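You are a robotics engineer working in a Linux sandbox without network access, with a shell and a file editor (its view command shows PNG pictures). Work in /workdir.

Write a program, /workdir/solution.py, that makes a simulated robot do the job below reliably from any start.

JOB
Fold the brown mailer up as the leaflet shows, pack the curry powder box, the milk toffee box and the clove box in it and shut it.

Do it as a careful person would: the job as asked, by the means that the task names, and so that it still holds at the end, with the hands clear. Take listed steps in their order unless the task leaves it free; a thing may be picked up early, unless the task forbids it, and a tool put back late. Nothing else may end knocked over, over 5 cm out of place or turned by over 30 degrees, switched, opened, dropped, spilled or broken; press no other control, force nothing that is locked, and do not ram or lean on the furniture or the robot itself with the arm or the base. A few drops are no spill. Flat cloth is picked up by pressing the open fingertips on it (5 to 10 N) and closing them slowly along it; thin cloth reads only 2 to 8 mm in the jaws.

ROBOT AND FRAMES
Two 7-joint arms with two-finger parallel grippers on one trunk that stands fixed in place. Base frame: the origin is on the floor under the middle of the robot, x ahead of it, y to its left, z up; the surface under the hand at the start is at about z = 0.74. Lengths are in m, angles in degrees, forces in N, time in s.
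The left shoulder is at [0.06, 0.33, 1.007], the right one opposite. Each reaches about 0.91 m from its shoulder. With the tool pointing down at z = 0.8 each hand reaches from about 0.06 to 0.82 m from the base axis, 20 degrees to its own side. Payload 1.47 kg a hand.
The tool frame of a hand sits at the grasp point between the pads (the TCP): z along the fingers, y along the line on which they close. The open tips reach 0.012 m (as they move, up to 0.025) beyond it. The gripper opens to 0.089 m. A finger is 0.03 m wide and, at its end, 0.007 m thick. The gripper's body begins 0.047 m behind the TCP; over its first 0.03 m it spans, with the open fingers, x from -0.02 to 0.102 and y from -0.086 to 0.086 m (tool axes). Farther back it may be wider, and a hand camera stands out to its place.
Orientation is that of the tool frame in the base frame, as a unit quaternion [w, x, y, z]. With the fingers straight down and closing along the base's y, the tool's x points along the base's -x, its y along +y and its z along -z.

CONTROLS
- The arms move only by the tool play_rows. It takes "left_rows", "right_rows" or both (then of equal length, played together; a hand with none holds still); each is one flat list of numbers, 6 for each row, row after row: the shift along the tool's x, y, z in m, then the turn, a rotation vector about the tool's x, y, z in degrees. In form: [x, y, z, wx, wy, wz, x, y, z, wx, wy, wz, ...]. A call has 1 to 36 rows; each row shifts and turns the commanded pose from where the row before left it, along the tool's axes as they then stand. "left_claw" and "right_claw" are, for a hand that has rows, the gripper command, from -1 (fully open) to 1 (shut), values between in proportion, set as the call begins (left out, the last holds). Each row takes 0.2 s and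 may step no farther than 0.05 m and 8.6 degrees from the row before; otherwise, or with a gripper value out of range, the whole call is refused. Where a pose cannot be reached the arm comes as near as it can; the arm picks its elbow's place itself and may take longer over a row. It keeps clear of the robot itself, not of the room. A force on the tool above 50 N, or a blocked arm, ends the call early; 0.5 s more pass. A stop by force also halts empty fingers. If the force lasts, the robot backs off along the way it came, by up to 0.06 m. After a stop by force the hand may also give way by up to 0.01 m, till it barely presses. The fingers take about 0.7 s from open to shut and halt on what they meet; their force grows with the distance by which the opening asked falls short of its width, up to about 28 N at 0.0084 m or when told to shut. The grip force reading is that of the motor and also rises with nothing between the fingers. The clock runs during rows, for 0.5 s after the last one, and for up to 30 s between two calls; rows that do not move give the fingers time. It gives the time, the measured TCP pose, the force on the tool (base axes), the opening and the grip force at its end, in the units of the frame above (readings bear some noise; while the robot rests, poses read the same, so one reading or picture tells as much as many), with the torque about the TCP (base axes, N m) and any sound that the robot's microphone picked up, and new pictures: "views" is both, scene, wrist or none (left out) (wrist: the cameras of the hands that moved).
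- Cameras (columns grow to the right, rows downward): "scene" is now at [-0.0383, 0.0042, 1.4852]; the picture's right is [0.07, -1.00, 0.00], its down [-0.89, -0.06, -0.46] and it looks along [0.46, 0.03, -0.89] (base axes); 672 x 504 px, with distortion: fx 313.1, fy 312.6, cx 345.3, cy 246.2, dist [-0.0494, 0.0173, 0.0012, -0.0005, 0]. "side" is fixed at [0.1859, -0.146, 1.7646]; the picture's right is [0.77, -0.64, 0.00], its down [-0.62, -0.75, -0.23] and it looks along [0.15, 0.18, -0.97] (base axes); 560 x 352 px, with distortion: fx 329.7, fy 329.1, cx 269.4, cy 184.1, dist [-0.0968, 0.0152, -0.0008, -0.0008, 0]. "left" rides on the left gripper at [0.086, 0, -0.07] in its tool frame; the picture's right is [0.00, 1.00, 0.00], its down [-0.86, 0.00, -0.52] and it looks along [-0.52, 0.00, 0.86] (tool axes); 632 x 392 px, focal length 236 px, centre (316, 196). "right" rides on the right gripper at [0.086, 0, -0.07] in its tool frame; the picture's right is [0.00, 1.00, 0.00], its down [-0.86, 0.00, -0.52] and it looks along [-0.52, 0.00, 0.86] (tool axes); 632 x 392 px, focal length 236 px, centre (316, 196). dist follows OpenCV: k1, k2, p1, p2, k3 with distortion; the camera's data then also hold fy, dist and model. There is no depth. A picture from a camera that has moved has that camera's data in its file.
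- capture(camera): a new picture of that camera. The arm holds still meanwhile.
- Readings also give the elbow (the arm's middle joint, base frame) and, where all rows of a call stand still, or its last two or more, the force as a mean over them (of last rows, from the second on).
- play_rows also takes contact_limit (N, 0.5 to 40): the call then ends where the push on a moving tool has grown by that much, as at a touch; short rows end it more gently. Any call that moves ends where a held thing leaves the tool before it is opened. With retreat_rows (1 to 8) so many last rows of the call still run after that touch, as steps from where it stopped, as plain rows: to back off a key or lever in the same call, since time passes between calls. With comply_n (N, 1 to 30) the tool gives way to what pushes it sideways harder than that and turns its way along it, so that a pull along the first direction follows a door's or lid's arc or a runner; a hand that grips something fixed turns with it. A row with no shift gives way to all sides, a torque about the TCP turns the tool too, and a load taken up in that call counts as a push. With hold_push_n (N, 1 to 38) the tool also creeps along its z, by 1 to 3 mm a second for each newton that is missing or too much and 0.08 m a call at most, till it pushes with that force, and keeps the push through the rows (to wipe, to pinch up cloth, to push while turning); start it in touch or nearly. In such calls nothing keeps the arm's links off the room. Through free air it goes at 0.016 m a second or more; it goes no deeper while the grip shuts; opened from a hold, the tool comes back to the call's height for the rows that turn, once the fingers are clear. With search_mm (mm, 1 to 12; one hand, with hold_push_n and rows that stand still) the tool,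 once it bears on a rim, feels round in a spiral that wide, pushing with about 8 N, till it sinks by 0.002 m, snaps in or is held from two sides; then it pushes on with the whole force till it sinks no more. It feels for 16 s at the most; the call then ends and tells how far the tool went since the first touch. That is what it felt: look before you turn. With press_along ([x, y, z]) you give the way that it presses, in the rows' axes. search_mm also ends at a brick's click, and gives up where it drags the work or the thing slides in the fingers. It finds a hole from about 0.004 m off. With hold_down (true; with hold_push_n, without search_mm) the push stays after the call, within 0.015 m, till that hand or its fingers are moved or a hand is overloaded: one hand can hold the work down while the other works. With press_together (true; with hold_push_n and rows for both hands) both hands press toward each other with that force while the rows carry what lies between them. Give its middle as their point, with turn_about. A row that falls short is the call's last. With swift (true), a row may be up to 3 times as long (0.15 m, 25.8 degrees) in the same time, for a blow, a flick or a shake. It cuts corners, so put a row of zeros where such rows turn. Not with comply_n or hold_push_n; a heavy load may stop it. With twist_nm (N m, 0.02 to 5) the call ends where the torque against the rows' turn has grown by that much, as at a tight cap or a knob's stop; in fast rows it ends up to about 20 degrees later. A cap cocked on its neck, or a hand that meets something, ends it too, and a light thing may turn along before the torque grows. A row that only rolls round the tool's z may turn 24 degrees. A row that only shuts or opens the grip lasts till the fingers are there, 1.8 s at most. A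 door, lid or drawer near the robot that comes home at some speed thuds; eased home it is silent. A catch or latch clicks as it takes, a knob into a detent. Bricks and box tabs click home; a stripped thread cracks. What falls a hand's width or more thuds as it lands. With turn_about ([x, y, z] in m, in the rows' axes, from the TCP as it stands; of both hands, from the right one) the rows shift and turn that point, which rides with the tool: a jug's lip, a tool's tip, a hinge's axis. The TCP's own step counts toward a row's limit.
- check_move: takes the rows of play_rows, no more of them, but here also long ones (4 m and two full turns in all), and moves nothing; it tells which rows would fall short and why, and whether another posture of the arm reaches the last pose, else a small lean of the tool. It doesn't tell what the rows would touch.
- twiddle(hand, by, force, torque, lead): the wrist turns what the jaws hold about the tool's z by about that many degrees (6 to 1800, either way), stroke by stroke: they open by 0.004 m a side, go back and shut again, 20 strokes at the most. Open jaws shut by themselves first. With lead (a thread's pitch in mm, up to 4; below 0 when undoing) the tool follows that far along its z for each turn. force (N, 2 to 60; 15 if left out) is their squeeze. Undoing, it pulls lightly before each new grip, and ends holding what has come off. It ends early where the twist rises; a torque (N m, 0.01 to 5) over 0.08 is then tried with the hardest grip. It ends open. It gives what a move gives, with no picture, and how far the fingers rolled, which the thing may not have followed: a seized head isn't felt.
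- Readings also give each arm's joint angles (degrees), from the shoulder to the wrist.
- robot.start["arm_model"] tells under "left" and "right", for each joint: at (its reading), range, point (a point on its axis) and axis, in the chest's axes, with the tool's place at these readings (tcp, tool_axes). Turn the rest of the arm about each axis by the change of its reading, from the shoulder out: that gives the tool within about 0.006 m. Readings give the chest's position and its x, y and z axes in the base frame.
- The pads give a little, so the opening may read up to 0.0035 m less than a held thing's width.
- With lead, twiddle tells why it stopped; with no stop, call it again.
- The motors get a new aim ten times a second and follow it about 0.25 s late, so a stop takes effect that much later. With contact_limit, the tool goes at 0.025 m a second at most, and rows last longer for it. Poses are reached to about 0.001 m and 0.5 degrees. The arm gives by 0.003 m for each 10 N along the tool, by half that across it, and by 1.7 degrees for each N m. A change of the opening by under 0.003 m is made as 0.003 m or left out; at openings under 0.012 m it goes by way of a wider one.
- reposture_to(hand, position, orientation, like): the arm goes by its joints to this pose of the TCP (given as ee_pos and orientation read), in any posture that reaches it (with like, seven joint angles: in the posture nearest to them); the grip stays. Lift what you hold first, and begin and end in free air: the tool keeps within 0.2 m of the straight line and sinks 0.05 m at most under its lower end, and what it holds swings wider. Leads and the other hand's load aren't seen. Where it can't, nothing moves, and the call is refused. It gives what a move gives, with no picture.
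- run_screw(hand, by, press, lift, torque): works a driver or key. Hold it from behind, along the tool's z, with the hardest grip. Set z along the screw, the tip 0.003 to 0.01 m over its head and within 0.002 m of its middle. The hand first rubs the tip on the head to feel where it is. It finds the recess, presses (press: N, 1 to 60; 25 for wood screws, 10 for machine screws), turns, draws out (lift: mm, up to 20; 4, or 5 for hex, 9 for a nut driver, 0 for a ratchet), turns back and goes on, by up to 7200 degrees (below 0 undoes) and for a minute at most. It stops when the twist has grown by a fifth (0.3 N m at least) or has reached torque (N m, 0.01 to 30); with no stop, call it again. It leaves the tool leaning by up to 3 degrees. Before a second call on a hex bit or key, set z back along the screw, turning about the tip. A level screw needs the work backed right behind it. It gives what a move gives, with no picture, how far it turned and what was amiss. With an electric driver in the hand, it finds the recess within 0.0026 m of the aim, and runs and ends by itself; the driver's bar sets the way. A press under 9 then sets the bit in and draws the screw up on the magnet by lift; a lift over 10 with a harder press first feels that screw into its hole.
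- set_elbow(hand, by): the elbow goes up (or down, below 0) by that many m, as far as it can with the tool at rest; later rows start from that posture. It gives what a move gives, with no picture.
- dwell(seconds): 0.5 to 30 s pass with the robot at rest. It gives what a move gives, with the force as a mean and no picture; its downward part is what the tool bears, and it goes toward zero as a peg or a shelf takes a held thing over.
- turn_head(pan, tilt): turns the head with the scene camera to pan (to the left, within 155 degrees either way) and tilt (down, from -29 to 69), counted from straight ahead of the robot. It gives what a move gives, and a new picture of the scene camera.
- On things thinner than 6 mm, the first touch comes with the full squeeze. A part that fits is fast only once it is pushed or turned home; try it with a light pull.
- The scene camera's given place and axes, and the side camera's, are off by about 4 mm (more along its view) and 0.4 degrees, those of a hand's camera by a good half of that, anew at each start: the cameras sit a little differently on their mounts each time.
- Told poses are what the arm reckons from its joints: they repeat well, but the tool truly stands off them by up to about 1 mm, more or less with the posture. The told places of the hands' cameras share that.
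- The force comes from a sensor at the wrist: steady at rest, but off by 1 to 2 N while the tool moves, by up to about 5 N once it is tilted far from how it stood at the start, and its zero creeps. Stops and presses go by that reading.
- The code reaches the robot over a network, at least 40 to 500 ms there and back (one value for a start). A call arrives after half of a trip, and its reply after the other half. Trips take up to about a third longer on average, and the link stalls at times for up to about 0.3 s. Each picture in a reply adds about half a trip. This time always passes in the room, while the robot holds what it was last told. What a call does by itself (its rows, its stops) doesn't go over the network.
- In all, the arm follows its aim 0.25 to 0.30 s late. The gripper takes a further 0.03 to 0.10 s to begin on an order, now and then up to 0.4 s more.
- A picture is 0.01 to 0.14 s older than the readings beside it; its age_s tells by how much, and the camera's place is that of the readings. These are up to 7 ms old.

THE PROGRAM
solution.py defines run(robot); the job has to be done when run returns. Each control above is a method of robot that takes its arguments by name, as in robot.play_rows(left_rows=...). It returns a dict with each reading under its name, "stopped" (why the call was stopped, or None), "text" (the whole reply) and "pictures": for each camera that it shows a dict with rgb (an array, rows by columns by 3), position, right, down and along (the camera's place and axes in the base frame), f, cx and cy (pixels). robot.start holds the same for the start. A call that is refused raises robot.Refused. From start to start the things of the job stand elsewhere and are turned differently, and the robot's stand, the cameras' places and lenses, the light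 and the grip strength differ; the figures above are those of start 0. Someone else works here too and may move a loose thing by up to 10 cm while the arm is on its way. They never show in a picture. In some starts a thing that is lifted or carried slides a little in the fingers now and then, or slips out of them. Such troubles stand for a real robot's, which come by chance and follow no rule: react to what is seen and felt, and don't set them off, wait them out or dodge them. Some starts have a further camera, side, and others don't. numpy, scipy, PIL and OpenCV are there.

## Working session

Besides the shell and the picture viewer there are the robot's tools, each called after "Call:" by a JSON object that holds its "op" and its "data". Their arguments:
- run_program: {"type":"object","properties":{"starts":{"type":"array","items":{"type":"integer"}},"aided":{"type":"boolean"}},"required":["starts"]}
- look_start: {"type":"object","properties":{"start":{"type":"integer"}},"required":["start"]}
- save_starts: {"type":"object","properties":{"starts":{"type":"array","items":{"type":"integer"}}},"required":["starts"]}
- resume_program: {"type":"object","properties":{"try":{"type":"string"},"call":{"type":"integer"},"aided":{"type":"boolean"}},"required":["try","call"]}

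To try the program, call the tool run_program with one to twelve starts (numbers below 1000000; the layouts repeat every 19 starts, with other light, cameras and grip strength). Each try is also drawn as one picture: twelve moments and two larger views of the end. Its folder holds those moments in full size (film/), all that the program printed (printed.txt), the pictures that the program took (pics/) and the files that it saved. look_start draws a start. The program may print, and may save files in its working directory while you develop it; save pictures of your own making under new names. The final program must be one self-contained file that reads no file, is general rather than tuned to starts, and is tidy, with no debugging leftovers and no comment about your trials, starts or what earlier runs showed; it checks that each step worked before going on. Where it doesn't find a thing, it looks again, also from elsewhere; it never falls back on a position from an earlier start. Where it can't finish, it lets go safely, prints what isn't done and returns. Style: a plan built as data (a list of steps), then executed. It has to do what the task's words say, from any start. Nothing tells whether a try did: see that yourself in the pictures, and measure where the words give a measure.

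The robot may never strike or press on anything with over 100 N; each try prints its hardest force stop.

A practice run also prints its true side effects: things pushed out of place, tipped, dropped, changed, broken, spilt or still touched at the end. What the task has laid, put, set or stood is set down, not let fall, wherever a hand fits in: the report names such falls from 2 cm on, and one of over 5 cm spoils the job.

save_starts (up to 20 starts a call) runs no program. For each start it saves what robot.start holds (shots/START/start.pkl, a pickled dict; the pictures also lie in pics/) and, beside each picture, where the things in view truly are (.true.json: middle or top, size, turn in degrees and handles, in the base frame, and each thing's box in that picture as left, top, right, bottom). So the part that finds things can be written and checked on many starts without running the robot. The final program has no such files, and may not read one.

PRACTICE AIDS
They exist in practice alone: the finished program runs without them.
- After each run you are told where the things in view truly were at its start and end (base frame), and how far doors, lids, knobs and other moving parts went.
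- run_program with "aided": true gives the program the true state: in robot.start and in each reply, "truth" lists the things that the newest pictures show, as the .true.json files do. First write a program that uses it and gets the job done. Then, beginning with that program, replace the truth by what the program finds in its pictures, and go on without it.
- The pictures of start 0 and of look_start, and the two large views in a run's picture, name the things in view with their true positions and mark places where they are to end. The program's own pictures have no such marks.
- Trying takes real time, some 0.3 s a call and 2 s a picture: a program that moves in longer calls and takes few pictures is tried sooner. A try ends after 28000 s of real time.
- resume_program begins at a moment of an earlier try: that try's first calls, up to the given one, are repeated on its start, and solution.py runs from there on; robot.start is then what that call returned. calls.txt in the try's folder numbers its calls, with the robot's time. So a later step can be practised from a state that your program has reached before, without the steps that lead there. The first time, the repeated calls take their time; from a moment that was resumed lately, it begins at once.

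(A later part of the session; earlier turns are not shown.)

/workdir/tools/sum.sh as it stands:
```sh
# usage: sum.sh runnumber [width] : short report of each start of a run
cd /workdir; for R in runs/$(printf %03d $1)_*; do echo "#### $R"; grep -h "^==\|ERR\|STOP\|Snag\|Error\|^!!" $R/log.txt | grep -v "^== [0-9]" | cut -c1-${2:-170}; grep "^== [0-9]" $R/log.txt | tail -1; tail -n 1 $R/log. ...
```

Call:
{"op": "run_program", "data": {"starts": [1,2,3,4,7,9,13,14], "aided": true}}

```text
start 1: the program crashed; ended at 0 s after 0 calls; force stops 0; side effects: none; picture: runs/050_start1/film.png
truly, at the start (base frame, m): brown mailer middle [0.395, 0.163, 0.741], turned -125.0 degrees; curry powder box middle [0.577, -0.196, 0.75], turned -175.0 degrees; brown mailer inside top [0.398, 0.161, 0.743], turned -125.0 degrees; milk toffee box middle [0.464, -0.135, 0.749], turned 69.0 degrees; clove box middle [0.366, -0.2, 0.749], turned 35.0 degrees; cup lid middle [0.567, -0.35, 0.746], turned 90.0 degrees; cup lid middle [0.485, -0.372, 0.746], turned 90.0 degrees; brown mailer right lid wing middle [0.477, -0.023, 0.741], turned to 0.0 degrees (shut 90.0, open 0.0); cup lid middle [0.481, -0.454, 0.746], turned 90.0 degrees; brown mailer back wall middle [0.467, 0.113, 0.741], turned to -0.0 degrees (shut 90.0, open 0.0); brown mailer left outer wall middle [0.467, 0.267, 0.741], turned to -0.0 degrees (shut 90.0, open 0.0); brown mailer left back ear middle [0.532, 0.211, 0.741], turned to 0.0 degrees (shut 90.0, open 0.0); brown mailer front wall middle [0.324, 0.212, 0.741], turned to 0.0 degrees (shut 90.0, open 0.0); brown mailer left wall top middle [0.486, 0.295, 0.741], turned to 0.0 degrees (shut 90.0, open 0.0); brown mailer left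 front ear middle [0.391, 0.308, 0.741], turned to -0.0 degrees (shut 90.0, open 0.0); brown mailer tuck flap middle [0.604, 0.019, 0.741], turned to -0.0 degrees (shut 90.0, open 0.0)
truly, at the end (base frame, m): brown mailer middle [0.395, 0.163, 0.741], turned -125.0 degrees; curry powder box middle [0.577, -0.196, 0.75], turned -175.0 degrees; brown mailer inside top [0.398, 0.161, 0.743], turned -125.0 degrees; milk toffee box middle [0.464, -0.135, 0.749], turned 69.0 degrees; clove box middle [0.366, -0.2, 0.749], turned 35.0 degrees; cup lid middle [0.567, -0.35, 0.746], turned 90.0 degrees; cup lid middle [0.485, -0.372, 0.746], turned 90.0 degrees; brown mailer right lid wing middle [0.477, -0.023, 0.741], turned to 0.0 degrees (shut 90.0, open 0.0); cup lid middle [0.481, -0.454, 0.746], turned 90.0 degrees; brown mailer back wall middle [0.467, 0.113, 0.741], turned to -0.0 degrees (shut 90.0, open 0.0); brown mailer left outer wall middle [0.467, 0.267, 0.741], turned to -0.0 degrees (shut 90.0, open 0.0); brown mailer left back ear middle [0.532, 0.211, 0.741], turned to 0.0 degrees (shut 90.0, open 0.0); brown mailer front wall middle [0.324, 0.212, 0.741], turned to 0.0 degrees (shut 90.0, open 0.0); brown mailer left wall top middle [0.486, 0.295, 0.741], turned to 0.0 degrees (shut 90.0, open 0.0); brown mailer left front ear middle [0.391, 0.308, 0.741], turned to -0.0 degrees (shut 90.0, open 0.0); brown mailer tuck flap middle [0.604, 0.019, 0.741], turned to -0.0 degrees (shut 90.0, open 0.0)
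truly, parts that move: brown mailer right lid wing turns from 90 (shut) to 0 (open) degrees: 0 at the start, 0 to 0 on the way, 0 at the end; brown mailer back wall turns from 90 (shut) to 0 (open) degrees: -0 at the start, -0 to -0 on the way, -0 at the end; brown mailer left outer wall turns from 90 (shut) to 0 (open) degrees: -0 at the start, -0 to -0 on the way, -0 at the end; brown mailer left back ear turns from 90 (shut) to 0 (open) degrees: 0 at the start, 0 to 0 on the way, 0 at the end; brown mailer front wall turns from 90 (shut) to 0 (open) degrees: 0 at the start, 0 to 0 on the way, 0 at the end; brown mailer left wall top turns from 90 (shut) to 0 (open) degrees: 0 at the start, 0 to 0 on the way, 0 at the end; brown mailer left front ear turns from 90 (shut) to 0 (open) degrees: -0 at the start, -0 to -0 on the way, -0 at the end; brown mailer tuck flap turns from 90 (shut) to 0 (open) degrees: -0 at the start, -0 to -0 on the way, -0 at the end
Traceback (most recent call last):
  File "solution.py", line 1674, in run
    log('==',i,step.name,'n',robot.n,'t %.0f'%job.arms.reply['t'])
    ~~~^^^^^^^^^^^^^^^^^^^^^^^^^^^^^^^^^^^^^^^^^^^^^^^^^^^^^^^^^^^
  File "solution.py", line 1580, in log
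    def log(*a): print(*a,file=LOG,flush=True)
                 ~~~~~^^^^^^^^^^^^^^^^^^^^^^^^
TypeError: print() got an unexpected keyword argument 'file'

During handling of the above exception, another exception occurred:

Traceback (most recent call last):
  File "solution.py", line 1678, in run
    log('== FAILED',traceback.format_exc()[-700:]); robot.capture(camera='scene'); log(robot.angles())
    ~~~^^^^^^^^^^^^^^^^^^^^^^^^^^^^^^^^^^^^^^^^^^^
  File "solution.py", line 1580, in log
    def log(*a): print(*a,file=LOG,flush=True)
                 ~~~~~^^^^^^^^^^^^^^^^^^^^^^^^
TypeError: print() got an unexpected keyword argument 'file'

start 2: the program crashed; ended at 0 s after 0 calls; force stops 0; side effects: none; picture: runs/050_start2/film.png
truly, at the start (base frame, m): brown mailer middle [0.31, 0.188, 0.741], turned -72.0 degrees; curry powder box middle [0.281, -0.125, 0.75], turned -23.0 degrees; brown mailer inside top [0.314, 0.189, 0.743], turned -72.0 degrees; milk toffee box middle [0.381, -0.119, 0.749], turned -111.0 degrees; clove box middle [0.472, -0.105, 0.749], turned 95.0 degrees; cup lid middle [0.567, -0.3, 0.746], turned 90.0 degrees; brown mailer tuck flap middle [0.551, 0.268, 0.741], turned to -0.0 degrees (shut 90.0, open 0.0); cup lid middle [0.485, -0.322, 0.746], turned 90.0 degrees; brown mailer lid middle [0.473, 0.243, 0.741], turned to -0.0 degrees (shut 90.0, open 0.0); cup lid middle [0.481, -0.404, 0.746], turned 90.0 degrees; brown mailer left lid wing middle [0.44, 0.344, 0.741], turned to 0.0 degrees (shut 90.0, open 0.0); box cover middle [0.65, -0.452, 0.767], turned 90.0 degrees; brown mailer right lid wing middle [0.508, 0.141, 0.741], turned to 0.0 degrees (shut 90.0, open 0.0); brown mailer back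 wall middle [0.392, 0.216, 0.741], turned to -0.0 degrees (shut 90.0, open 0.0); press spindle middle [0.495, 0.505, 0.789], turned 0.0 degrees; cup lid middle [0.485, -0.485, 0.746], turned 90.0 degrees
truly, at the end (base frame, m): brown mailer middle [0.31, 0.188, 0.741], turned -72.0 degrees; curry powder box middle [0.281, -0.125, 0.75], turned -23.0 degrees; brown mailer inside top [0.314, 0.189, 0.743], turned -72.0 degrees; milk toffee box middle [0.381, -0.119, 0.749], turned -111.0 degrees; clove box middle [0.472, -0.105, 0.749], turned 95.0 degrees; cup lid middle [0.567, -0.3, 0.746], turned 90.0 degrees; brown mailer tuck flap middle [0.551, 0.268, 0.741], turned to -0.0 degrees (shut 90.0, open 0.0); cup lid middle [0.485, -0.322, 0.746], turned 90.0 degrees; brown mailer lid middle [0.473, 0.243, 0.741], turned to -0.0 degrees (shut 90.0, open 0.0); cup lid middle [0.481, -0.404, 0.746], turned 90.0 degrees; brown mailer left lid wing middle [0.44, 0.344, 0.741], turned to 0.0 degrees (shut 90.0, open 0.0); box cover middle [0.65, -0.452, 0.767], turned 90.0 degrees; brown mailer right lid wing middle [0.508, 0.141, 0.741], turned to 0.0 degrees (shut 90.0, open 0.0); brown mailer back wall middle [0.392, 0.216, 0.741], turned to -0.0 degrees (shut 90.0, open 0.0); press spindle middle [0.495, 0.505, 0.789], turned 0.0 degrees; cup lid middle [0.485, -0.485, 0.746], turned 90.0 degrees
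truly, parts that move: brown mailer tuck flap turns from 90 (shut) to 0 (open) degrees: -0 at the start, -0 to -0 on the way, -0 at the end; brown mailer lid turns from 90 (shut) to 0 (open) degrees: -0 at the start, -0 to -0 on the way, -0 at the end; brown mailer left lid wing turns from 90 (shut) to 0 (open) degrees: 0 at the start, 0 to 0 on the way, 0 at the end; brown mailer right lid wing turns from 90 (shut) to 0 (open) degrees: 0 at the start, 0 to 0 on the way, 0 at the end; brown mailer back wall turns from 90 (shut) to 0 (open) degrees: -0 at the start, -0 to -0 on the way, -0 at the end
Traceback (most recent call last):
  File "solution.py", line 1674, in run
    log('==',i,step.name,'n',robot.n,'t %.0f'%job.arms.reply['t'])
    ~~~^^^^^^^^^^^^^^^^^^^^^^^^^^^^^^^^^^^^^^^^^^^^^^^^^^^^^^^^^^^
  File "solution.py", line 1580, in log
    def log(*a): print(*a,file=LOG,flush=True)
                 ~~~~~^^^^^^^^^^^^^^^^^^^^^^^^
TypeError: print() got an unexpected keyword argument 'file'

During handling of the above exception, another exception occurred:

Traceback (most recent call last):
  File "solution.py", line 1678, in run
    log('== FAILED',traceback.format_exc()[-700:]); robot.capture(camera='scene'); log(robot.angles())
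    ~~~^^^^^^^^^^^^^^^^^^^^^^^^^^^^^^^^^^^^^^^^^^^
  File "solution.py", line 1580, in log
    def log(*a): print(*a,file=LOG,flush=True)
                 ~~~~~^^^^^^^^^^^^^^^^^^^^^^^^
TypeError: print() got an unexpected keyword argument 'file'

start 3: the program crashed; ended at 0 s after 0 calls; force stops 0; side effects: none; picture: runs/050_start3/film.png
truly, at the start (base frame, m): brown mailer middle [0.341, 0.214, 0.741], turned -70.0 degrees; curry powder box middle [0.281, -0.033, 0.75], turned -108.0 degrees; brown mailer inside top [0.345, 0.215, 0.743], turned -70.0 degrees; milk toffee box middle [0.473, -0.087, 0.749], turned 85.0 degrees; clove box middle [0.355, -0.175, 0.749], turned 33.0 degrees; brown mailer right inner wall middle [0.407, 0.032, 0.741], turned to 0.0 degrees (shut 90.0, open 0.0); brown mailer back wall middle [0.423, 0.243, 0.741], turned to -0.0 degrees (shut 90.0, open 0.0); brown mailer right wall top middle [0.396, 0.063, 0.741], turned to 0.0 degrees (shut 90.0, open 0.0); brown mailer right back ear middle [0.462, 0.132, 0.741], turned to 0.0 degrees (shut 90.0, open 0.0); cup lid middle [0.485, -0.322, 0.746], turned 90.0 degrees; brown mailer lid middle [0.504, 0.272, 0.741], turned to -0.0 degrees (shut 90.0, open 0.0); brown mailer right outer wall middle [0.384, 0.095, 0.741], turned to -0.0 degrees (shut 90.0, open 0.0); cup lid middle [0.567, -0.3, 0.746], turned 90.0 degrees; brown mailer right lid wing middle [0.54, 0.172, 0.741], turned to 0.0 degrees (shut 90.0, open 0.0); brown mailer left back ear middle [0.382, 0.353, 0.741], turned to 0.0 degrees (shut 90.0, open 0.0); brown mailer front wall middle [0.26, 0.185, 0.741], turned to 0.0 degrees (shut 90.0, open 0.0)
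truly, at the end (base frame, m): brown mailer middle [0.341, 0.214, 0.741], turned -70.0 degrees; curry powder box middle [0.281, -0.033, 0.75], turned -108.0 degrees; brown mailer inside top [0.345, 0.215, 0.743], turned -70.0 degrees; milk toffee box middle [0.473, -0.087, 0.749], turned 85.0 degrees; clove box middle [0.355, -0.175, 0.749], turned 33.0 degrees; brown mailer right inner wall middle [0.407, 0.032, 0.741], turned to 0.0 degrees (shut 90.0, open 0.0); brown mailer back wall middle [0.423, 0.243, 0.741], turned to -0.0 degrees (shut 90.0, open 0.0); brown mailer right wall top middle [0.396, 0.063, 0.741], turned to 0.0 degrees (shut 90.0, open 0.0); brown mailer right back ear middle [0.462, 0.132, 0.741], turned to 0.0 degrees (shut 90.0, open 0.0); cup lid middle [0.485, -0.322, 0.746], turned 90.0 degrees; brown mailer lid middle [0.504, 0.272, 0.741], turned to -0.0 degrees (shut 90.0, open 0.0); brown mailer right outer wall middle [0.384, 0.095, 0.741], turned to -0.0 degrees (shut 90.0, open 0.0); cup lid middle [0.567, -0.3, 0.746], turned 90.0 degrees; brown mailer right lid wing middle [0.54, 0.172, 0.741], turned to 0.0 degrees (shut 90.0, open 0.0); brown mailer left back ear middle [0.382, 0.353, 0.741], turned to 0.0 degrees (shut 90.0, open 0.0); brown mailer front wall middle [0.26, 0.185, 0.741], turned to 0.0 degrees (shut 90.0, open 0.0)
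truly, parts that move: brown mailer right inner wall turns from 90 (shut) to 0 (open) degrees: 0 at the start, 0 to 0 on the way, 0 at the end; brown mailer back wall turns from 90 (shut) to 0 (open) degrees: -0 at the start, -0 to -0 on the way, -0 at the end; brown mailer right wall top turns from 90 (shut) to 0 (open) degrees: 0 at the start, 0 to 0 on the way, 0 at the end; brown mailer right back ear turns from 90 (shut) to 0 (open) degrees: 0 at the start, 0 to 0 on the way, 0 at the end; brown mailer lid turns from 90 (shut) to 0 (open) degrees: -0 at the start, -0 to -0 on the way, -0 at the end; brown mailer right outer wall turns from 90 (shut) to 0 (open) degrees: -0 at the start, -0 to -0 on the way, -0 at the end; brown mailer right lid wing turns from 90 (shut) to 0 (open) degrees: 0 at the start, 0 to 0 on the way, 0 at the end; brown mailer left back ear turns from 90 (shut) to 0 (open) degrees: 0 at the start, 0 to 0 on the way, 0 at the end
Traceback (most recent call last):
  File "solution.py", line 1674, in run
    log('==',i,step.name,'n',robot.n,'t %.0f'%job.arms.reply['t'])
    ~~~^^^^^^^^^^^^^^^^^^^^^^^^^^^^^^^^^^^^^^^^^^^^^^^^^^^^^^^^^^^
  File "solution.py", line 1580, in log
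    def log(*a): print(*a,file=LOG,flush=True)
                 ~~~~~^^^^^^^^^^^^^^^^^^^^^^^^
TypeError: print() got an unexpected keyword argument 'file'

During handling of the above exception, another exception occurred:

Traceback (most recent call last):
  File "solution.py", line 1678, in run
    log('== FAILED',traceback.format_exc()[-700:]); robot.capture(camera='scene'); log(robot.angles())
    ~~~^^^^^^^^^^^^^^^^^^^^^^^^^^^^^^^^^^^^^^^^^^^
  File "solution.py", line 1580, in log
    def log(*a): print(*a,file=LOG,flush=True)
                 ~~~~~^^^^^^^^^^^^^^^^^^^^^^^^
TypeError: print() got an unexpected keyword argument 'file'

start 4: the program crashed; ended at 0 s after 0 calls; force stops 0; side effects: none; picture: runs/050_start4/film.png
truly, at the start (base frame, m): brown mailer middle [0.438, 0.212, 0.741], turned -113.0 degrees; curry powder box middle [0.377, -0.115, 0.75], turned -113.0 degrees; brown mailer inside top [0.442, 0.21, 0.743], turned -113.0 degrees; milk toffee box middle [0.469, -0.125, 0.749], turned -71.0 degrees; clove box middle [0.556, -0.093, 0.749], turned 137.0 degrees; brown mailer front wall middle [0.358, 0.245, 0.741], turned to 0.0 degrees (shut 90.0, open 0.0); brown mailer back wall middle [0.518, 0.178, 0.741], turned to -0.0 degrees (shut 90.0, open 0.0); brown mailer right front ear middle [0.314, 0.136, 0.741], turned to -0.0 degrees (shut 90.0, open 0.0); brown mailer left front ear middle [0.404, 0.353, 0.741], turned to -0.0 degrees (shut 90.0, open 0.0); brown mailer right outer wall middle [0.389, 0.095, 0.741], turned to -0.0 degrees (shut 90.0, open 0.0); brown mailer left outer wall middle [0.487, 0.329, 0.741], turned to -0.0 degrees (shut 90.0, open 0.0); brown mailer right wall top middle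 [0.376, 0.064, 0.741], turned to 0.0 degrees (shut 90.0, open 0.0); brown mailer left wall top middle [0.5, 0.36, 0.741], turned to 0.0 degrees (shut 90.0, open 0.0); brown mailer right back ear middle [0.472, 0.07, 0.741], turned to 0.0 degrees (shut 90.0, open 0.0); brown mailer left back ear middle [0.562, 0.287, 0.741], turned to 0.0 degrees (shut 90.0, open 0.0); brown mailer right inner wall middle [0.363, 0.033, 0.741], turned to 0.0 degrees (shut 90.0, open 0.0)
truly, at the end (base frame, m): brown mailer middle [0.438, 0.212, 0.741], turned -113.0 degrees; curry powder box middle [0.377, -0.115, 0.75], turned -113.0 degrees; brown mailer inside top [0.442, 0.21, 0.743], turned -113.0 degrees; milk toffee box middle [0.469, -0.125, 0.749], turned -71.0 degrees; clove box middle [0.556, -0.093, 0.749], turned 137.0 degrees; brown mailer front wall middle [0.358, 0.245, 0.741], turned to 0.0 degrees (shut 90.0, open 0.0); brown mailer back wall middle [0.518, 0.178, 0.741], turned to -0.0 degrees (shut 90.0, open 0.0); brown mailer right front ear middle [0.314, 0.136, 0.741], turned to -0.0 degrees (shut 90.0, open 0.0); brown mailer left front ear middle [0.404, 0.353, 0.741], turned to -0.0 degrees (shut 90.0, open 0.0); brown mailer right outer wall middle [0.389, 0.095, 0.741], turned to -0.0 degrees (shut 90.0, open 0.0); brown mailer left outer wall middle [0.487, 0.329, 0.741], turned to -0.0 degrees (shut 90.0, open 0.0); brown mailer right wall top middle [0.376, 0.064, 0.741], turned to 0.0 degrees (shut 90.0, open 0.0); brown mailer left wall top middle [0.5, 0.36, 0.741], turned to 0.0 degrees (shut 90.0, open 0.0); brown mailer right back ear middle [0.472, 0.07, 0.741], turned to 0.0 degrees (shut 90.0, open 0.0); brown mailer left back ear middle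 [0.562, 0.287, 0.741], turned to 0.0 degrees (shut 90.0, open 0.0); brown mailer right inner wall middle [0.363, 0.033, 0.741], turned to 0.0 degrees (shut 90.0, open 0.0)
truly, parts that move: brown mailer front wall turns from 90 (shut) to 0 (open) degrees: 0 at the start, 0 to 0 on the way, 0 at the end; brown mailer back wall turns from 90 (shut) to 0 (open) degrees: -0 at the start, -0 to -0 on the way, -0 at the end; brown mailer right front ear turns from 90 (shut) to 0 (open) degrees: -0 at the start, -0 to -0 on the way, -0 at the end; brown mailer left front ear turns from 90 (shut) to 0 (open) degrees: -0 at the start, -0 to -0 on the way, -0 at the end; brown mailer right outer wall turns from 90 (shut) to 0 (open) degrees: -0 at the start, -0 to -0 on the way, -0 at the end; brown mailer left outer wall turns from 90 (shut) to 0 (open) degrees: -0 at the start, -0 to -0 on the way, -0 at the end; brown mailer right wall top turns from 90 (shut) to 0 (open) degrees: 0 at the start, 0 to 0 on the way, 0 at the end; brown mailer left wall top turns from 90 (shut) to 0 (open) degrees: 0 at the start, 0 to 0 on the way, 0 at the end
Traceback (most recent call last):
  File "solution.py", line 1674, in run
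    log('==',i,step.name,'n',robot.n,'t %.0f'%job.arms.reply['t'])
    ~~~^^^^^^^^^^^^^^^^^^^^^^^^^^^^^^^^^^^^^^^^^^^^^^^^^^^^^^^^^^^
  File "solution.py", line 1580, in log
    def log(*a): print(*a,file=LOG,flush=True)
                 ~~~~~^^^^^^^^^^^^^^^^^^^^^^^^
TypeError: print() got an unexpected keyword argument 'file'

During handling of the above exception, another exception occurred:

Traceback (most recent call last):
  File "solution.py", line 1678, in run
    log('== FAILED',traceback.format_exc()[-700:]); robot.capture(camera='scene'); log(robot.angles())
    ~~~^^^^^^^^^^^^^^^^^^^^^^^^^^^^^^^^^^^^^^^^^^^
  File "solution.py", line 1580, in log
    def log(*a): print(*a,file=LOG,flush=True)
                 ~~~~~^^^^^^^^^^^^^^^^^^^^^^^^
TypeError: print() got an unexpected keyword argument 'file'

start 7: the program crashed; ended at 0 s after 0 calls; force stops 0; side effects: none; picture: runs/050_start7/film.png
truly, at the start (base frame, m): brown mailer middle [0.323, 0.092, 0.741], turned -88.0 degrees; curry powder box middle [0.294, -0.196, 0.75], turned -86.0 degrees; brown mailer inside top [0.327, 0.092, 0.743], turned -88.0 degrees; milk toffee box middle [0.381, -0.247, 0.749], turned 159.0 degrees; clove box middle [0.592, -0.241, 0.749], turned 134.0 degrees; brown mailer back wall middle [0.41, 0.095, 0.741], turned to -0.0 degrees (shut 90.0, open 0.0); brown mailer lid middle [0.495, 0.098, 0.741], turned to -0.0 degrees (shut 90.0, open 0.0); brown mailer left lid wing middle [0.492, 0.205, 0.741], turned to 0.0 degrees (shut 90.0, open 0.0); brown mailer left back ear middle [0.404, 0.212, 0.741], turned to 0.0 degrees (shut 90.0, open 0.0); brown mailer tuck flap middle [0.577, 0.101, 0.741], turned to -0.0 degrees (shut 90.0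, open 0.0); brown mailer right lid wing middle [0.5, -0.009, 0.741], turned to 0.0 degrees (shut 90.0, open 0.0); brown mailer right back ear middle [0.413, -0.023, 0.741], turned to 0.0 degrees (shut 90.0, open 0.0); brown mailer left outer wall middle [0.318, 0.218, 0.741], turned to -0.0 degrees (shut 90.0, open 0.0); brown mailer right outer wall middle [0.328, -0.035, 0.741], turned to -0.0 degrees (shut 90.0, open 0.0); brown mailer left wall top middle [0.317, 0.252, 0.741], turned to 0.0 degrees (shut 90.0, open 0.0); brown mailer front wall middle [0.236, 0.088, 0.741], turned to -0.0 degrees (shut 90.0, open 0.0)
truly, at the end (base frame, m): brown mailer middle [0.323, 0.092, 0.741], turned -88.0 degrees; curry powder box middle [0.294, -0.196, 0.75], turned -86.0 degrees; brown mailer inside top [0.327, 0.092, 0.743], turned -88.0 degrees; milk toffee box middle [0.381, -0.247, 0.749], turned 159.0 degrees; clove box middle [0.592, -0.241, 0.749], turned 134.0 degrees; brown mailer back wall middle [0.41, 0.095, 0.741], turned to -0.0 degrees (shut 90.0, open 0.0); brown mailer lid middle [0.495, 0.098, 0.741], turned to -0.0 degrees (shut 90.0, open 0.0); brown mailer left lid wing middle [0.492, 0.205, 0.741], turned to 0.0 degrees (shut 90.0, open 0.0); brown mailer left back ear middle [0.404, 0.212, 0.741], turned to 0.0 degrees (shut 90.0, open 0.0); brown mailer tuck flap middle [0.577, 0.101, 0.741], turned to -0.0 degrees (shut 90.0, open 0.0); brown mailer right lid wing middle [0.5, -0.009, 0.741], turned to 0.0 degrees (shut 90.0, open 0.0); brown mailer right back ear middle [0.413, -0.023, 0.741], turned to 0.0 degrees (shut 90.0, open 0.0); brown mailer left outer wall middle [0.318, 0.218, 0.741], turned to -0.0 degrees (shut 90.0, open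 0.0); brown mailer right outer wall middle [0.328, -0.035, 0.741], turned to -0.0 degrees (shut 90.0, open 0.0); brown mailer left wall top middle [0.317, 0.252, 0.741], turned to 0.0 degrees (shut 90.0, open 0.0); brown mailer front wall middle [0.236, 0.088, 0.741], turned to -0.0 degrees (shut 90.0, open 0.0)
truly, parts that move: brown mailer back wall turns from 90 (shut) to 0 (open) degrees: -0 at the start, -0 to -0 on the way, -0 at the end; brown mailer lid turns from 90 (shut) to 0 (open) degrees: -0 at the start, -0 to -0 on the way, -0 at the end; brown mailer left lid wing turns from 90 (shut) to 0 (open) degrees: 0 at the start, 0 to 0 on the way, 0 at the end; brown mailer left back ear turns from 90 (shut) to 0 (open) degrees: 0 at the start, 0 to 0 on the way, 0 at the end; brown mailer tuck flap turns from 90 (shut) to 0 (open) degrees: -0 at the start, -0 to -0 on the way, -0 at the end; brown mailer right lid wing turns from 90 (shut) to 0 (open) degrees: 0 at the start, 0 to 0 on the way, 0 at the end; brown mailer right back ear turns from 90 (shut) to 0 (open) degrees: 0 at the start, 0 to 0 on the way, 0 at the end; brown mailer left outer wall turns from 90 (shut) to 0 (open) degrees: -0 at the start, -0 to -0 on the way, -0 at the end
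Traceback (most recent call last):
  File "solution.py", line 1674, in run
    log('==',i,step.name,'n',robot.n,'t %.0f'%job.arms.reply['t'])
    ~~~^^^^^^^^^^^^^^^^^^^^^^^^^^^^^^^^^^^^^^^^^^^^^^^^^^^^^^^^^^^
  File "solution.py", line 1580, in log
    def log(*a): print(*a,file=LOG,flush=True)
                 ~~~~~^^^^^^^^^^^^^^^^^^^^^^^^
TypeError: print() got an unexpected keyword argument 'file'

During handling of the above exception, another exception occurred:

Traceback (most recent call last):
  File "solution.py", line 1678, in run
    log('== FAILED',traceback.format_exc()[-700:]); robot.capture(camera='scene'); log(robot.angles())
    ~~~^^^^^^^^^^^^^^^^^^^^^^^^^^^^^^^^^^^^^^^^^^^
  File "solution.py", line 1580, in log
    def log(*a): print(*a,file=LOG,flush=True)
                 ~~~~~^^^^^^^^^^^^^^^^^^^^^^^^
TypeError: print() got an unexpected keyword argument 'file'

start 9: the program crashed; ended at 0 s after 0 calls; force stops 0; side effects: none; picture: runs/050_start9/film.png
truly, at the start (base frame, m): brown mailer middle [0.337, 0.163, 0.741], turned -98.0 degrees; curry powder box middle [0.524, -0.062, 0.75], turned 18.0 degrees; brown mailer inside top [0.341, 0.162, 0.743], turned -98.0 degrees; milk toffee box middle [0.406, -0.136, 0.749], turned 9.0 degrees; clove box middle [0.547, -0.166, 0.749], turned -154.0 degrees; brown mailer back wall middle [0.423, 0.151, 0.741], turned to -0.0 degrees (shut 90.0, open 0.0); brown mailer left back ear middle [0.438, 0.267, 0.741], turned to 0.0 degrees (shut 90.0, open 0.0); brown mailer lid middle [0.508, 0.139, 0.741], turned to -0.0 degrees (shut 90.0, open 0.0); brown mailer left lid wing middle [0.523, 0.245, 0.741], turned to 0.0 degrees (shut 90.0, open 0.0); brown mailer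 left outer wall middle [0.354, 0.288, 0.741], turned to -0.0 degrees (shut 90.0, open 0.0); brown mailer right inner wall middle [0.311, -0.029, 0.741], turned to 0.0 degrees (shut 90.0, open 0.0); brown mailer right back ear middle [0.406, 0.035, 0.741], turned to 0.0 degrees (shut 90.0, open 0.0); brown mailer right lid wing middle [0.494, 0.033, 0.741], turned to 0.0 degrees (shut 90.0, open 0.0); cup lid middle [0.485, -0.322, 0.746], turned 90.0 degrees; brown mailer right wall top middle [0.315, 0.004, 0.741], turned to 0.0 degrees (shut 90.0, open 0.0); brown mailer left wall top middle [0.358, 0.321, 0.741], turned to 0.0 degrees (shut 90.0, open 0.0)
truly, at the end (base frame, m): brown mailer middle [0.337, 0.163, 0.741], turned -98.0 degrees; curry powder box middle [0.524, -0.062, 0.75], turned 18.0 degrees; brown mailer inside top [0.341, 0.162, 0.743], turned -98.0 degrees; milk toffee box middle [0.406, -0.136, 0.749], turned 9.0 degrees; clove box middle [0.547, -0.166, 0.749], turned -154.0 degrees; brown mailer back wall middle [0.423, 0.151, 0.741], turned to -0.0 degrees (shut 90.0, open 0.0); brown mailer left back ear middle [0.438, 0.267, 0.741], turned to 0.0 degrees (shut 90.0, open 0.0); brown mailer lid middle [0.508, 0.139, 0.741], turned to -0.0 degrees (shut 90.0, open 0.0); brown mailer left lid wing middle [0.523, 0.245, 0.741], turned to 0.0 degrees (shut 90.0, open 0.0); brown mailer left outer wall middle [0.354, 0.288, 0.741], turned to -0.0 degrees (shut 90.0, open 0.0); brown mailer right inner wall middle [0.311, -0.029, 0.741], turned to 0.0 degrees (shut 90.0, open 0.0); brown mailer right back ear middle [0.406, 0.035, 0.741], turned to 0.0 degrees (shut 90.0, open 0.0); brown mailer right lid wing middle [0.494, 0.033, 0.741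], turned to 0.0 degrees (shut 90.0, open 0.0); cup lid middle [0.485, -0.322, 0.746], turned 90.0 degrees; brown mailer right wall top middle [0.315, 0.004, 0.741], turned to 0.0 degrees (shut 90.0, open 0.0); brown mailer left wall top middle [0.358, 0.321, 0.741], turned to 0.0 degrees (shut 90.0, open 0.0)
truly, parts that move: brown mailer back wall turns from 90 (shut) to 0 (open) degrees: -0 at the start, -0 to -0 on the way, -0 at the end; brown mailer left back ear turns from 90 (shut) to 0 (open) degrees: 0 at the start, 0 to 0 on the way, 0 at the end; brown mailer lid turns from 90 (shut) to 0 (open) degrees: -0 at the start, -0 to -0 on the way, -0 at the end; brown mailer left lid wing turns from 90 (shut) to 0 (open) degrees: 0 at the start, 0 to 0 on the way, 0 at the end; brown mailer left outer wall turns from 90 (shut) to 0 (open) degrees: -0 at the start, -0 to -0 on the way, -0 at the end; brown mailer right inner wall turns from 90 (shut) to 0 (open) degrees: 0 at the start, 0 to 0 on the way, 0 at the end; brown mailer right back ear turns from 90 (shut) to 0 (open) degrees: 0 at the start, 0 to 0 on the way, 0 at the end; brown mailer right lid wing turns from 90 (shut) to 0 (open) degrees: 0 at the start, 0 to 0 on the way, 0 at the end
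Traceback (most recent call last):
  File "solution.py", line 1674, in run
    log('==',i,step.name,'n',robot.n,'t %.0f'%job.arms.reply['t'])
    ~~~^^^^^^^^^^^^^^^^^^^^^^^^^^^^^^^^^^^^^^^^^^^^^^^^^^^^^^^^^^^
  File "solution.py", line 1580, in log
    def log(*a): print(*a,file=LOG,flush=True)
                 ~~~~~^^^^^^^^^^^^^^^^^^^^^^^^
TypeError: print() got an unexpected keyword argument 'file'

During handling of the above exception, another exception occurred:

Traceback (most recent call last):
  File "solution.py", line 1678, in run
    log('== FAILED',traceback.format_exc()[-700:]); robot.capture(camera='scene'); log(robot.angles())
    ~~~^^^^^^^^^^^^^^^^^^^^^^^^^^^^^^^^^^^^^^^^^^^
  File "solution.py", line 1580, in log
    def log(*a): print(*a,file=LOG,flush=True)
                 ~~~~~^^^^^^^^^^^^^^^^^^^^^^^^
TypeError: print() got an unexpected keyword argument 'file'

start 13: the program crashed; ended at 0 s after 0 calls; force stops 0; side effects: none; picture: runs/050_start13/film.png
truly, at the start (base frame, m): brown mailer middle [0.424, 0.164, 0.741], turned -80.0 degrees; curry powder box middle [0.578, -0.007, 0.75], turned 5.0 degrees; brown mailer inside top [0.428, 0.165, 0.743], turned -80.0 degrees; milk toffee box middle [0.361, -0.134, 0.749], turned 53.0 degrees; clove box middle [0.615, -0.179, 0.749], turned 134.0 degrees; brown mailer left outer wall middle [0.402, 0.288, 0.741], turned to -0.0 degrees (shut 90.0, open 0.0); brown mailer left front ear middle [0.319, 0.264, 0.741], turned to -0.0 degrees (shut 90.0, open 0.0); brown mailer front wall middle [0.339, 0.148, 0.741], turned to 0.0 degrees (shut 90.0, open 0.0); brown mailer left wall top middle [0.395, 0.322, 0.741], turned to 0.0 degrees (shut 90.0, open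 0.0); brown mailer left back ear middle [0.487, 0.295, 0.741], turned to 0.0 degrees (shut 90.0, open 0.0); brown mailer back wall middle [0.51, 0.18, 0.741], turned to -0.0 degrees (shut 90.0, open 0.0); brown mailer left inner wall middle [0.389, 0.354, 0.741], turned to 0.0 degrees (shut 90.0, open 0.0); brown mailer right inner wall middle [0.459, -0.027, 0.741], turned to 0.0 degrees (shut 90.0, open 0.0); brown mailer right wall top middle [0.453, 0.006, 0.741], turned to 0.0 degrees (shut 90.0, open 0.0); brown mailer right outer wall middle [0.447, 0.04, 0.741], turned to -0.0 degrees (shut 90.0, open 0.0); brown mailer left lid wing middle [0.575, 0.3, 0.741], turned to 0.0 degrees (shut 90.0, open 0.0)
truly, at the end (base frame, m): brown mailer middle [0.424, 0.164, 0.741], turned -80.0 degrees; curry powder box middle [0.578, -0.007, 0.75], turned 5.0 degrees; brown mailer inside top [0.428, 0.165, 0.743], turned -80.0 degrees; milk toffee box middle [0.361, -0.134, 0.749], turned 53.0 degrees; clove box middle [0.615, -0.179, 0.749], turned 134.0 degrees; brown mailer left outer wall middle [0.402, 0.288, 0.741], turned to -0.0 degrees (shut 90.0, open 0.0); brown mailer left front ear middle [0.319, 0.264, 0.741], turned to -0.0 degrees (shut 90.0, open 0.0); brown mailer front wall middle [0.339, 0.148, 0.741], turned to 0.0 degrees (shut 90.0, open 0.0); brown mailer left wall top middle [0.395, 0.322, 0.741], turned to 0.0 degrees (shut 90.0, open 0.0); brown mailer left back ear middle [0.487, 0.295, 0.741], turned to 0.0 degrees (shut 90.0, open 0.0); brown mailer back wall middle [0.51, 0.18, 0.741], turned to -0.0 degrees (shut 90.0, open 0.0); brown mailer left inner wall middle [0.389, 0.354, 0.741], turned to 0.0 degrees (shut 90.0, open 0.0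); brown mailer right inner wall middle [0.459, -0.027, 0.741], turned to 0.0 degrees (shut 90.0, open 0.0); brown mailer right wall top middle [0.453, 0.006, 0.741], turned to 0.0 degrees (shut 90.0, open 0.0); brown mailer right outer wall middle [0.447, 0.04, 0.741], turned to -0.0 degrees (shut 90.0, open 0.0); brown mailer left lid wing middle [0.575, 0.3, 0.741], turned to 0.0 degrees (shut 90.0, open 0.0)
truly, parts that move: brown mailer left outer wall turns from 90 (shut) to 0 (open) degrees: -0 at the start, -0 to -0 on the way, -0 at the end; brown mailer left front ear turns from 90 (shut) to 0 (open) degrees: -0 at the start, -0 to -0 on the way, -0 at the end; brown mailer front wall turns from 90 (shut) to 0 (open) degrees: 0 at the start, 0 to 0 on the way, 0 at the end; brown mailer left wall top turns from 90 (shut) to 0 (open) degrees: 0 at the start, 0 to 0 on the way, 0 at the end; brown mailer left back ear turns from 90 (shut) to 0 (open) degrees: 0 at the start, 0 to 0 on the way, 0 at the end; brown mailer back wall turns from 90 (shut) to 0 (open) degrees: -0 at the start, -0 to -0 on the way, -0 at the end; brown mailer left inner wall turns from 90 (shut) to 0 (open) degrees: 0 at the start, 0 to 0 on the way, 0 at the end; brown mailer right inner wall turns from 90 (shut) to 0 (open) degrees: 0 at the start, 0 to 0 on the way, 0 at the end
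Traceback (most recent call last):
  File "solution.py", line 1674, in run
    log('==',i,step.name,'n',robot.n,'t %.0f'%job.arms.reply['t'])
    ~~~^^^^^^^^^^^^^^^^^^^^^^^^^^^^^^^^^^^^^^^^^^^^^^^^^^^^^^^^^^^
  File "solution.py", line 1580, in log
    def log(*a): print(*a,file=LOG,flush=True)
                 ~~~~~^^^^^^^^^^^^^^^^^^^^^^^^
TypeError: print() got an unexpected keyword argument 'file'

During handling of the above exception, another exception occurred:

Traceback (most recent call last):
  File "solution.py", line 1678, in run
    log('== FAILED',traceback.format_exc()[-700:]); robot.capture(camera='scene'); log(robot.angles())
    ~~~^^^^^^^^^^^^^^^^^^^^^^^^^^^^^^^^^^^^^^^^^^^
  File "solution.py", line 1580, in log
    def log(*a): print(*a,file=LOG,flush=True)
                 ~~~~~^^^^^^^^^^^^^^^^^^^^^^^^
TypeError: print() got an unexpected keyword argument 'file'

start 14: the program crashed; ended at 0 s after 0 calls; force stops 0; side effects: none; picture: runs/050_start14/film.png
truly, at the start (base frame, m): brown mailer middle [0.416, 0.275, 0.741], turned -85.0 degrees; curry powder box middle [0.339, -0.041, 0.75], turned 134.0 degrees; brown mailer inside top [0.42, 0.275, 0.743], turned -85.0 degrees; milk toffee box middle [0.583, 0.002, 0.749], turned 22.0 degrees; clove box middle [0.463, -0.034, 0.749], turned -103.0 degrees; brown mailer left outer wall middle [0.406, 0.401, 0.741], turned to -0.0 degrees (shut 90.0, open 0.0); brown mailer back wall middle [0.503, 0.282, 0.741], turned to -0.0 degrees (shut 90.0, open 0.0); brown mailer left back ear middle [0.492, 0.399, 0.741], turned to 0.0 degrees (shut 90.0, open 0.0); brown mailer front wall middle [0.329, 0.268, 0.741], turned to 0.0 degrees (shut 90.0, open 0.0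); brown mailer left wall top middle [0.403, 0.435, 0.741], turned to 0.0 degrees (shut 90.0, open 0.0); brown mailer left front ear middle [0.321, 0.385, 0.741], turned to -0.0 degrees (shut 90.0, open 0.0); brown mailer left inner wall middle [0.401, 0.468, 0.741], turned to 0.0 degrees (shut 90.0, open 0.0); brown mailer right inner wall middle [0.431, 0.082, 0.741], turned to 0.0 degrees (shut 90.0, open 0.0); brown mailer lid middle [0.588, 0.289, 0.741], turned to -0.0 degrees (shut 90.0, open 0.0); brown mailer left lid wing middle [0.58, 0.395, 0.741], turned to 0.0 degrees (shut 90.0, open 0.0); brown mailer right outer wall middle [0.426, 0.149, 0.741], turned to -0.0 degrees (shut 90.0, open 0.0)
truly, at the end (base frame, m): brown mailer middle [0.416, 0.275, 0.741], turned -85.0 degrees; curry powder box middle [0.339, -0.041, 0.75], turned 134.0 degrees; brown mailer inside top [0.42, 0.275, 0.743], turned -85.0 degrees; milk toffee box middle [0.583, 0.002, 0.749], turned 22.0 degrees; clove box middle [0.463, -0.034, 0.749], turned -103.0 degrees; brown mailer left outer wall middle [0.406, 0.401, 0.741], turned to -0.0 degrees (shut 90.0, open 0.0); brown mailer back wall middle [0.503, 0.282, 0.741], turned to -0.0 degrees (shut 90.0, open 0.0); brown mailer left back ear middle [0.492, 0.399, 0.741], turned to 0.0 degrees (shut 90.0, open 0.0); brown mailer front wall middle [0.329, 0.268, 0.741], turned to 0.0 degrees (shut 90.0, open 0.0); brown mailer left wall top middle [0.403, 0.435, 0.741], turned to 0.0 degrees (shut 90.0, open 0.0); brown mailer left front ear middle [0.321, 0.385, 0.741], turned to -0.0 degrees (shut 90.0, open 0.0); brown mailer left inner wall middle [0.401, 0.468, 0.741], turned to 0.0 degrees (shut 90.0, open 0.0); brown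 mailer right inner wall middle [0.431, 0.082, 0.741], turned to 0.0 degrees (shut 90.0, open 0.0); brown mailer lid middle [0.588, 0.289, 0.741], turned to -0.0 degrees (shut 90.0, open 0.0); brown mailer left lid wing middle [0.58, 0.395, 0.741], turned to 0.0 degrees (shut 90.0, open 0.0); brown mailer right outer wall middle [0.426, 0.149, 0.741], turned to -0.0 degrees (shut 90.0, open 0.0)
truly, parts that move: brown mailer left outer wall turns from 90 (shut) to 0 (open) degrees: -0 at the start, -0 to -0 on the way, -0 at the end; brown mailer back wall turns from 90 (shut) to 0 (open) degrees: -0 at the start, -0 to -0 on the way, -0 at the end; brown mailer left back ear turns from 90 (shut) to 0 (open) degrees: 0 at the start, 0 to 0 on the way, 0 at the end; brown mailer front wall turns from 90 (shut) to 0 (open) degrees: 0 at the start, 0 to 0 on the way, 0 at the end; brown mailer left wall top turns from 90 (shut) to 0 (open) degrees: 0 at the start, 0 to 0 on the way, 0 at the end; brown mailer left front ear turns from 90 (shut) to 0 (open) degrees: -0 at the start, -0 to -0 on the way, -0 at the end; brown mailer left inner wall turns from 90 (shut) to 0 (open) degrees: 0 at the start, 0 to 0 on the way, 0 at the end; brown mailer right inner wall turns from 90 (shut) to 0 (open) degrees: 0 at the start, 0 to 0 on the way, 0 at the end
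Traceback (most recent call last):
  File "solution.py", line 1674, in run
    log('==',i,step.name,'n',robot.n,'t %.0f'%job.arms.reply['t'])
    ~~~^^^^^^^^^^^^^^^^^^^^^^^^^^^^^^^^^^^^^^^^^^^^^^^^^^^^^^^^^^^
  File "solution.py", line 1580, in log
    def log(*a): print(*a,file=LOG,flush=True)
                 ~~~~~^^^^^^^^^^^^^^^^^^^^^^^^
TypeError: print() got an unexpected keyword argument 'file'

During handling of the above exception, another exception occurred:

Traceback (most recent call last):
  File "solution.py", line 1678, in run
    log('== FAILED',traceback.format_exc()[-700:]); robot.capture(camera='scene'); log(robot.angles())
    ~~~^^^^^^^^^^^^^^^^^^^^^^^^^^^^^^^^^^^^^^^^^^^
  File "solution.py", line 1580, in log
    def log(*a): print(*a,file=LOG,flush=True)
                 ~~~~~^^^^^^^^^^^^^^^^^^^^^^^^
TypeError: print() got an unexpected keyword argument 'file'
```

```bash
cd /workdir; sh tools/sum.sh 50 190
```

```text
#### runs/050_start1
#### runs/050_start13
#### runs/050_start14
#### runs/050_start2
#### runs/050_start3
#### runs/050_start4
#### runs/050_start7
#### runs/050_start9
```

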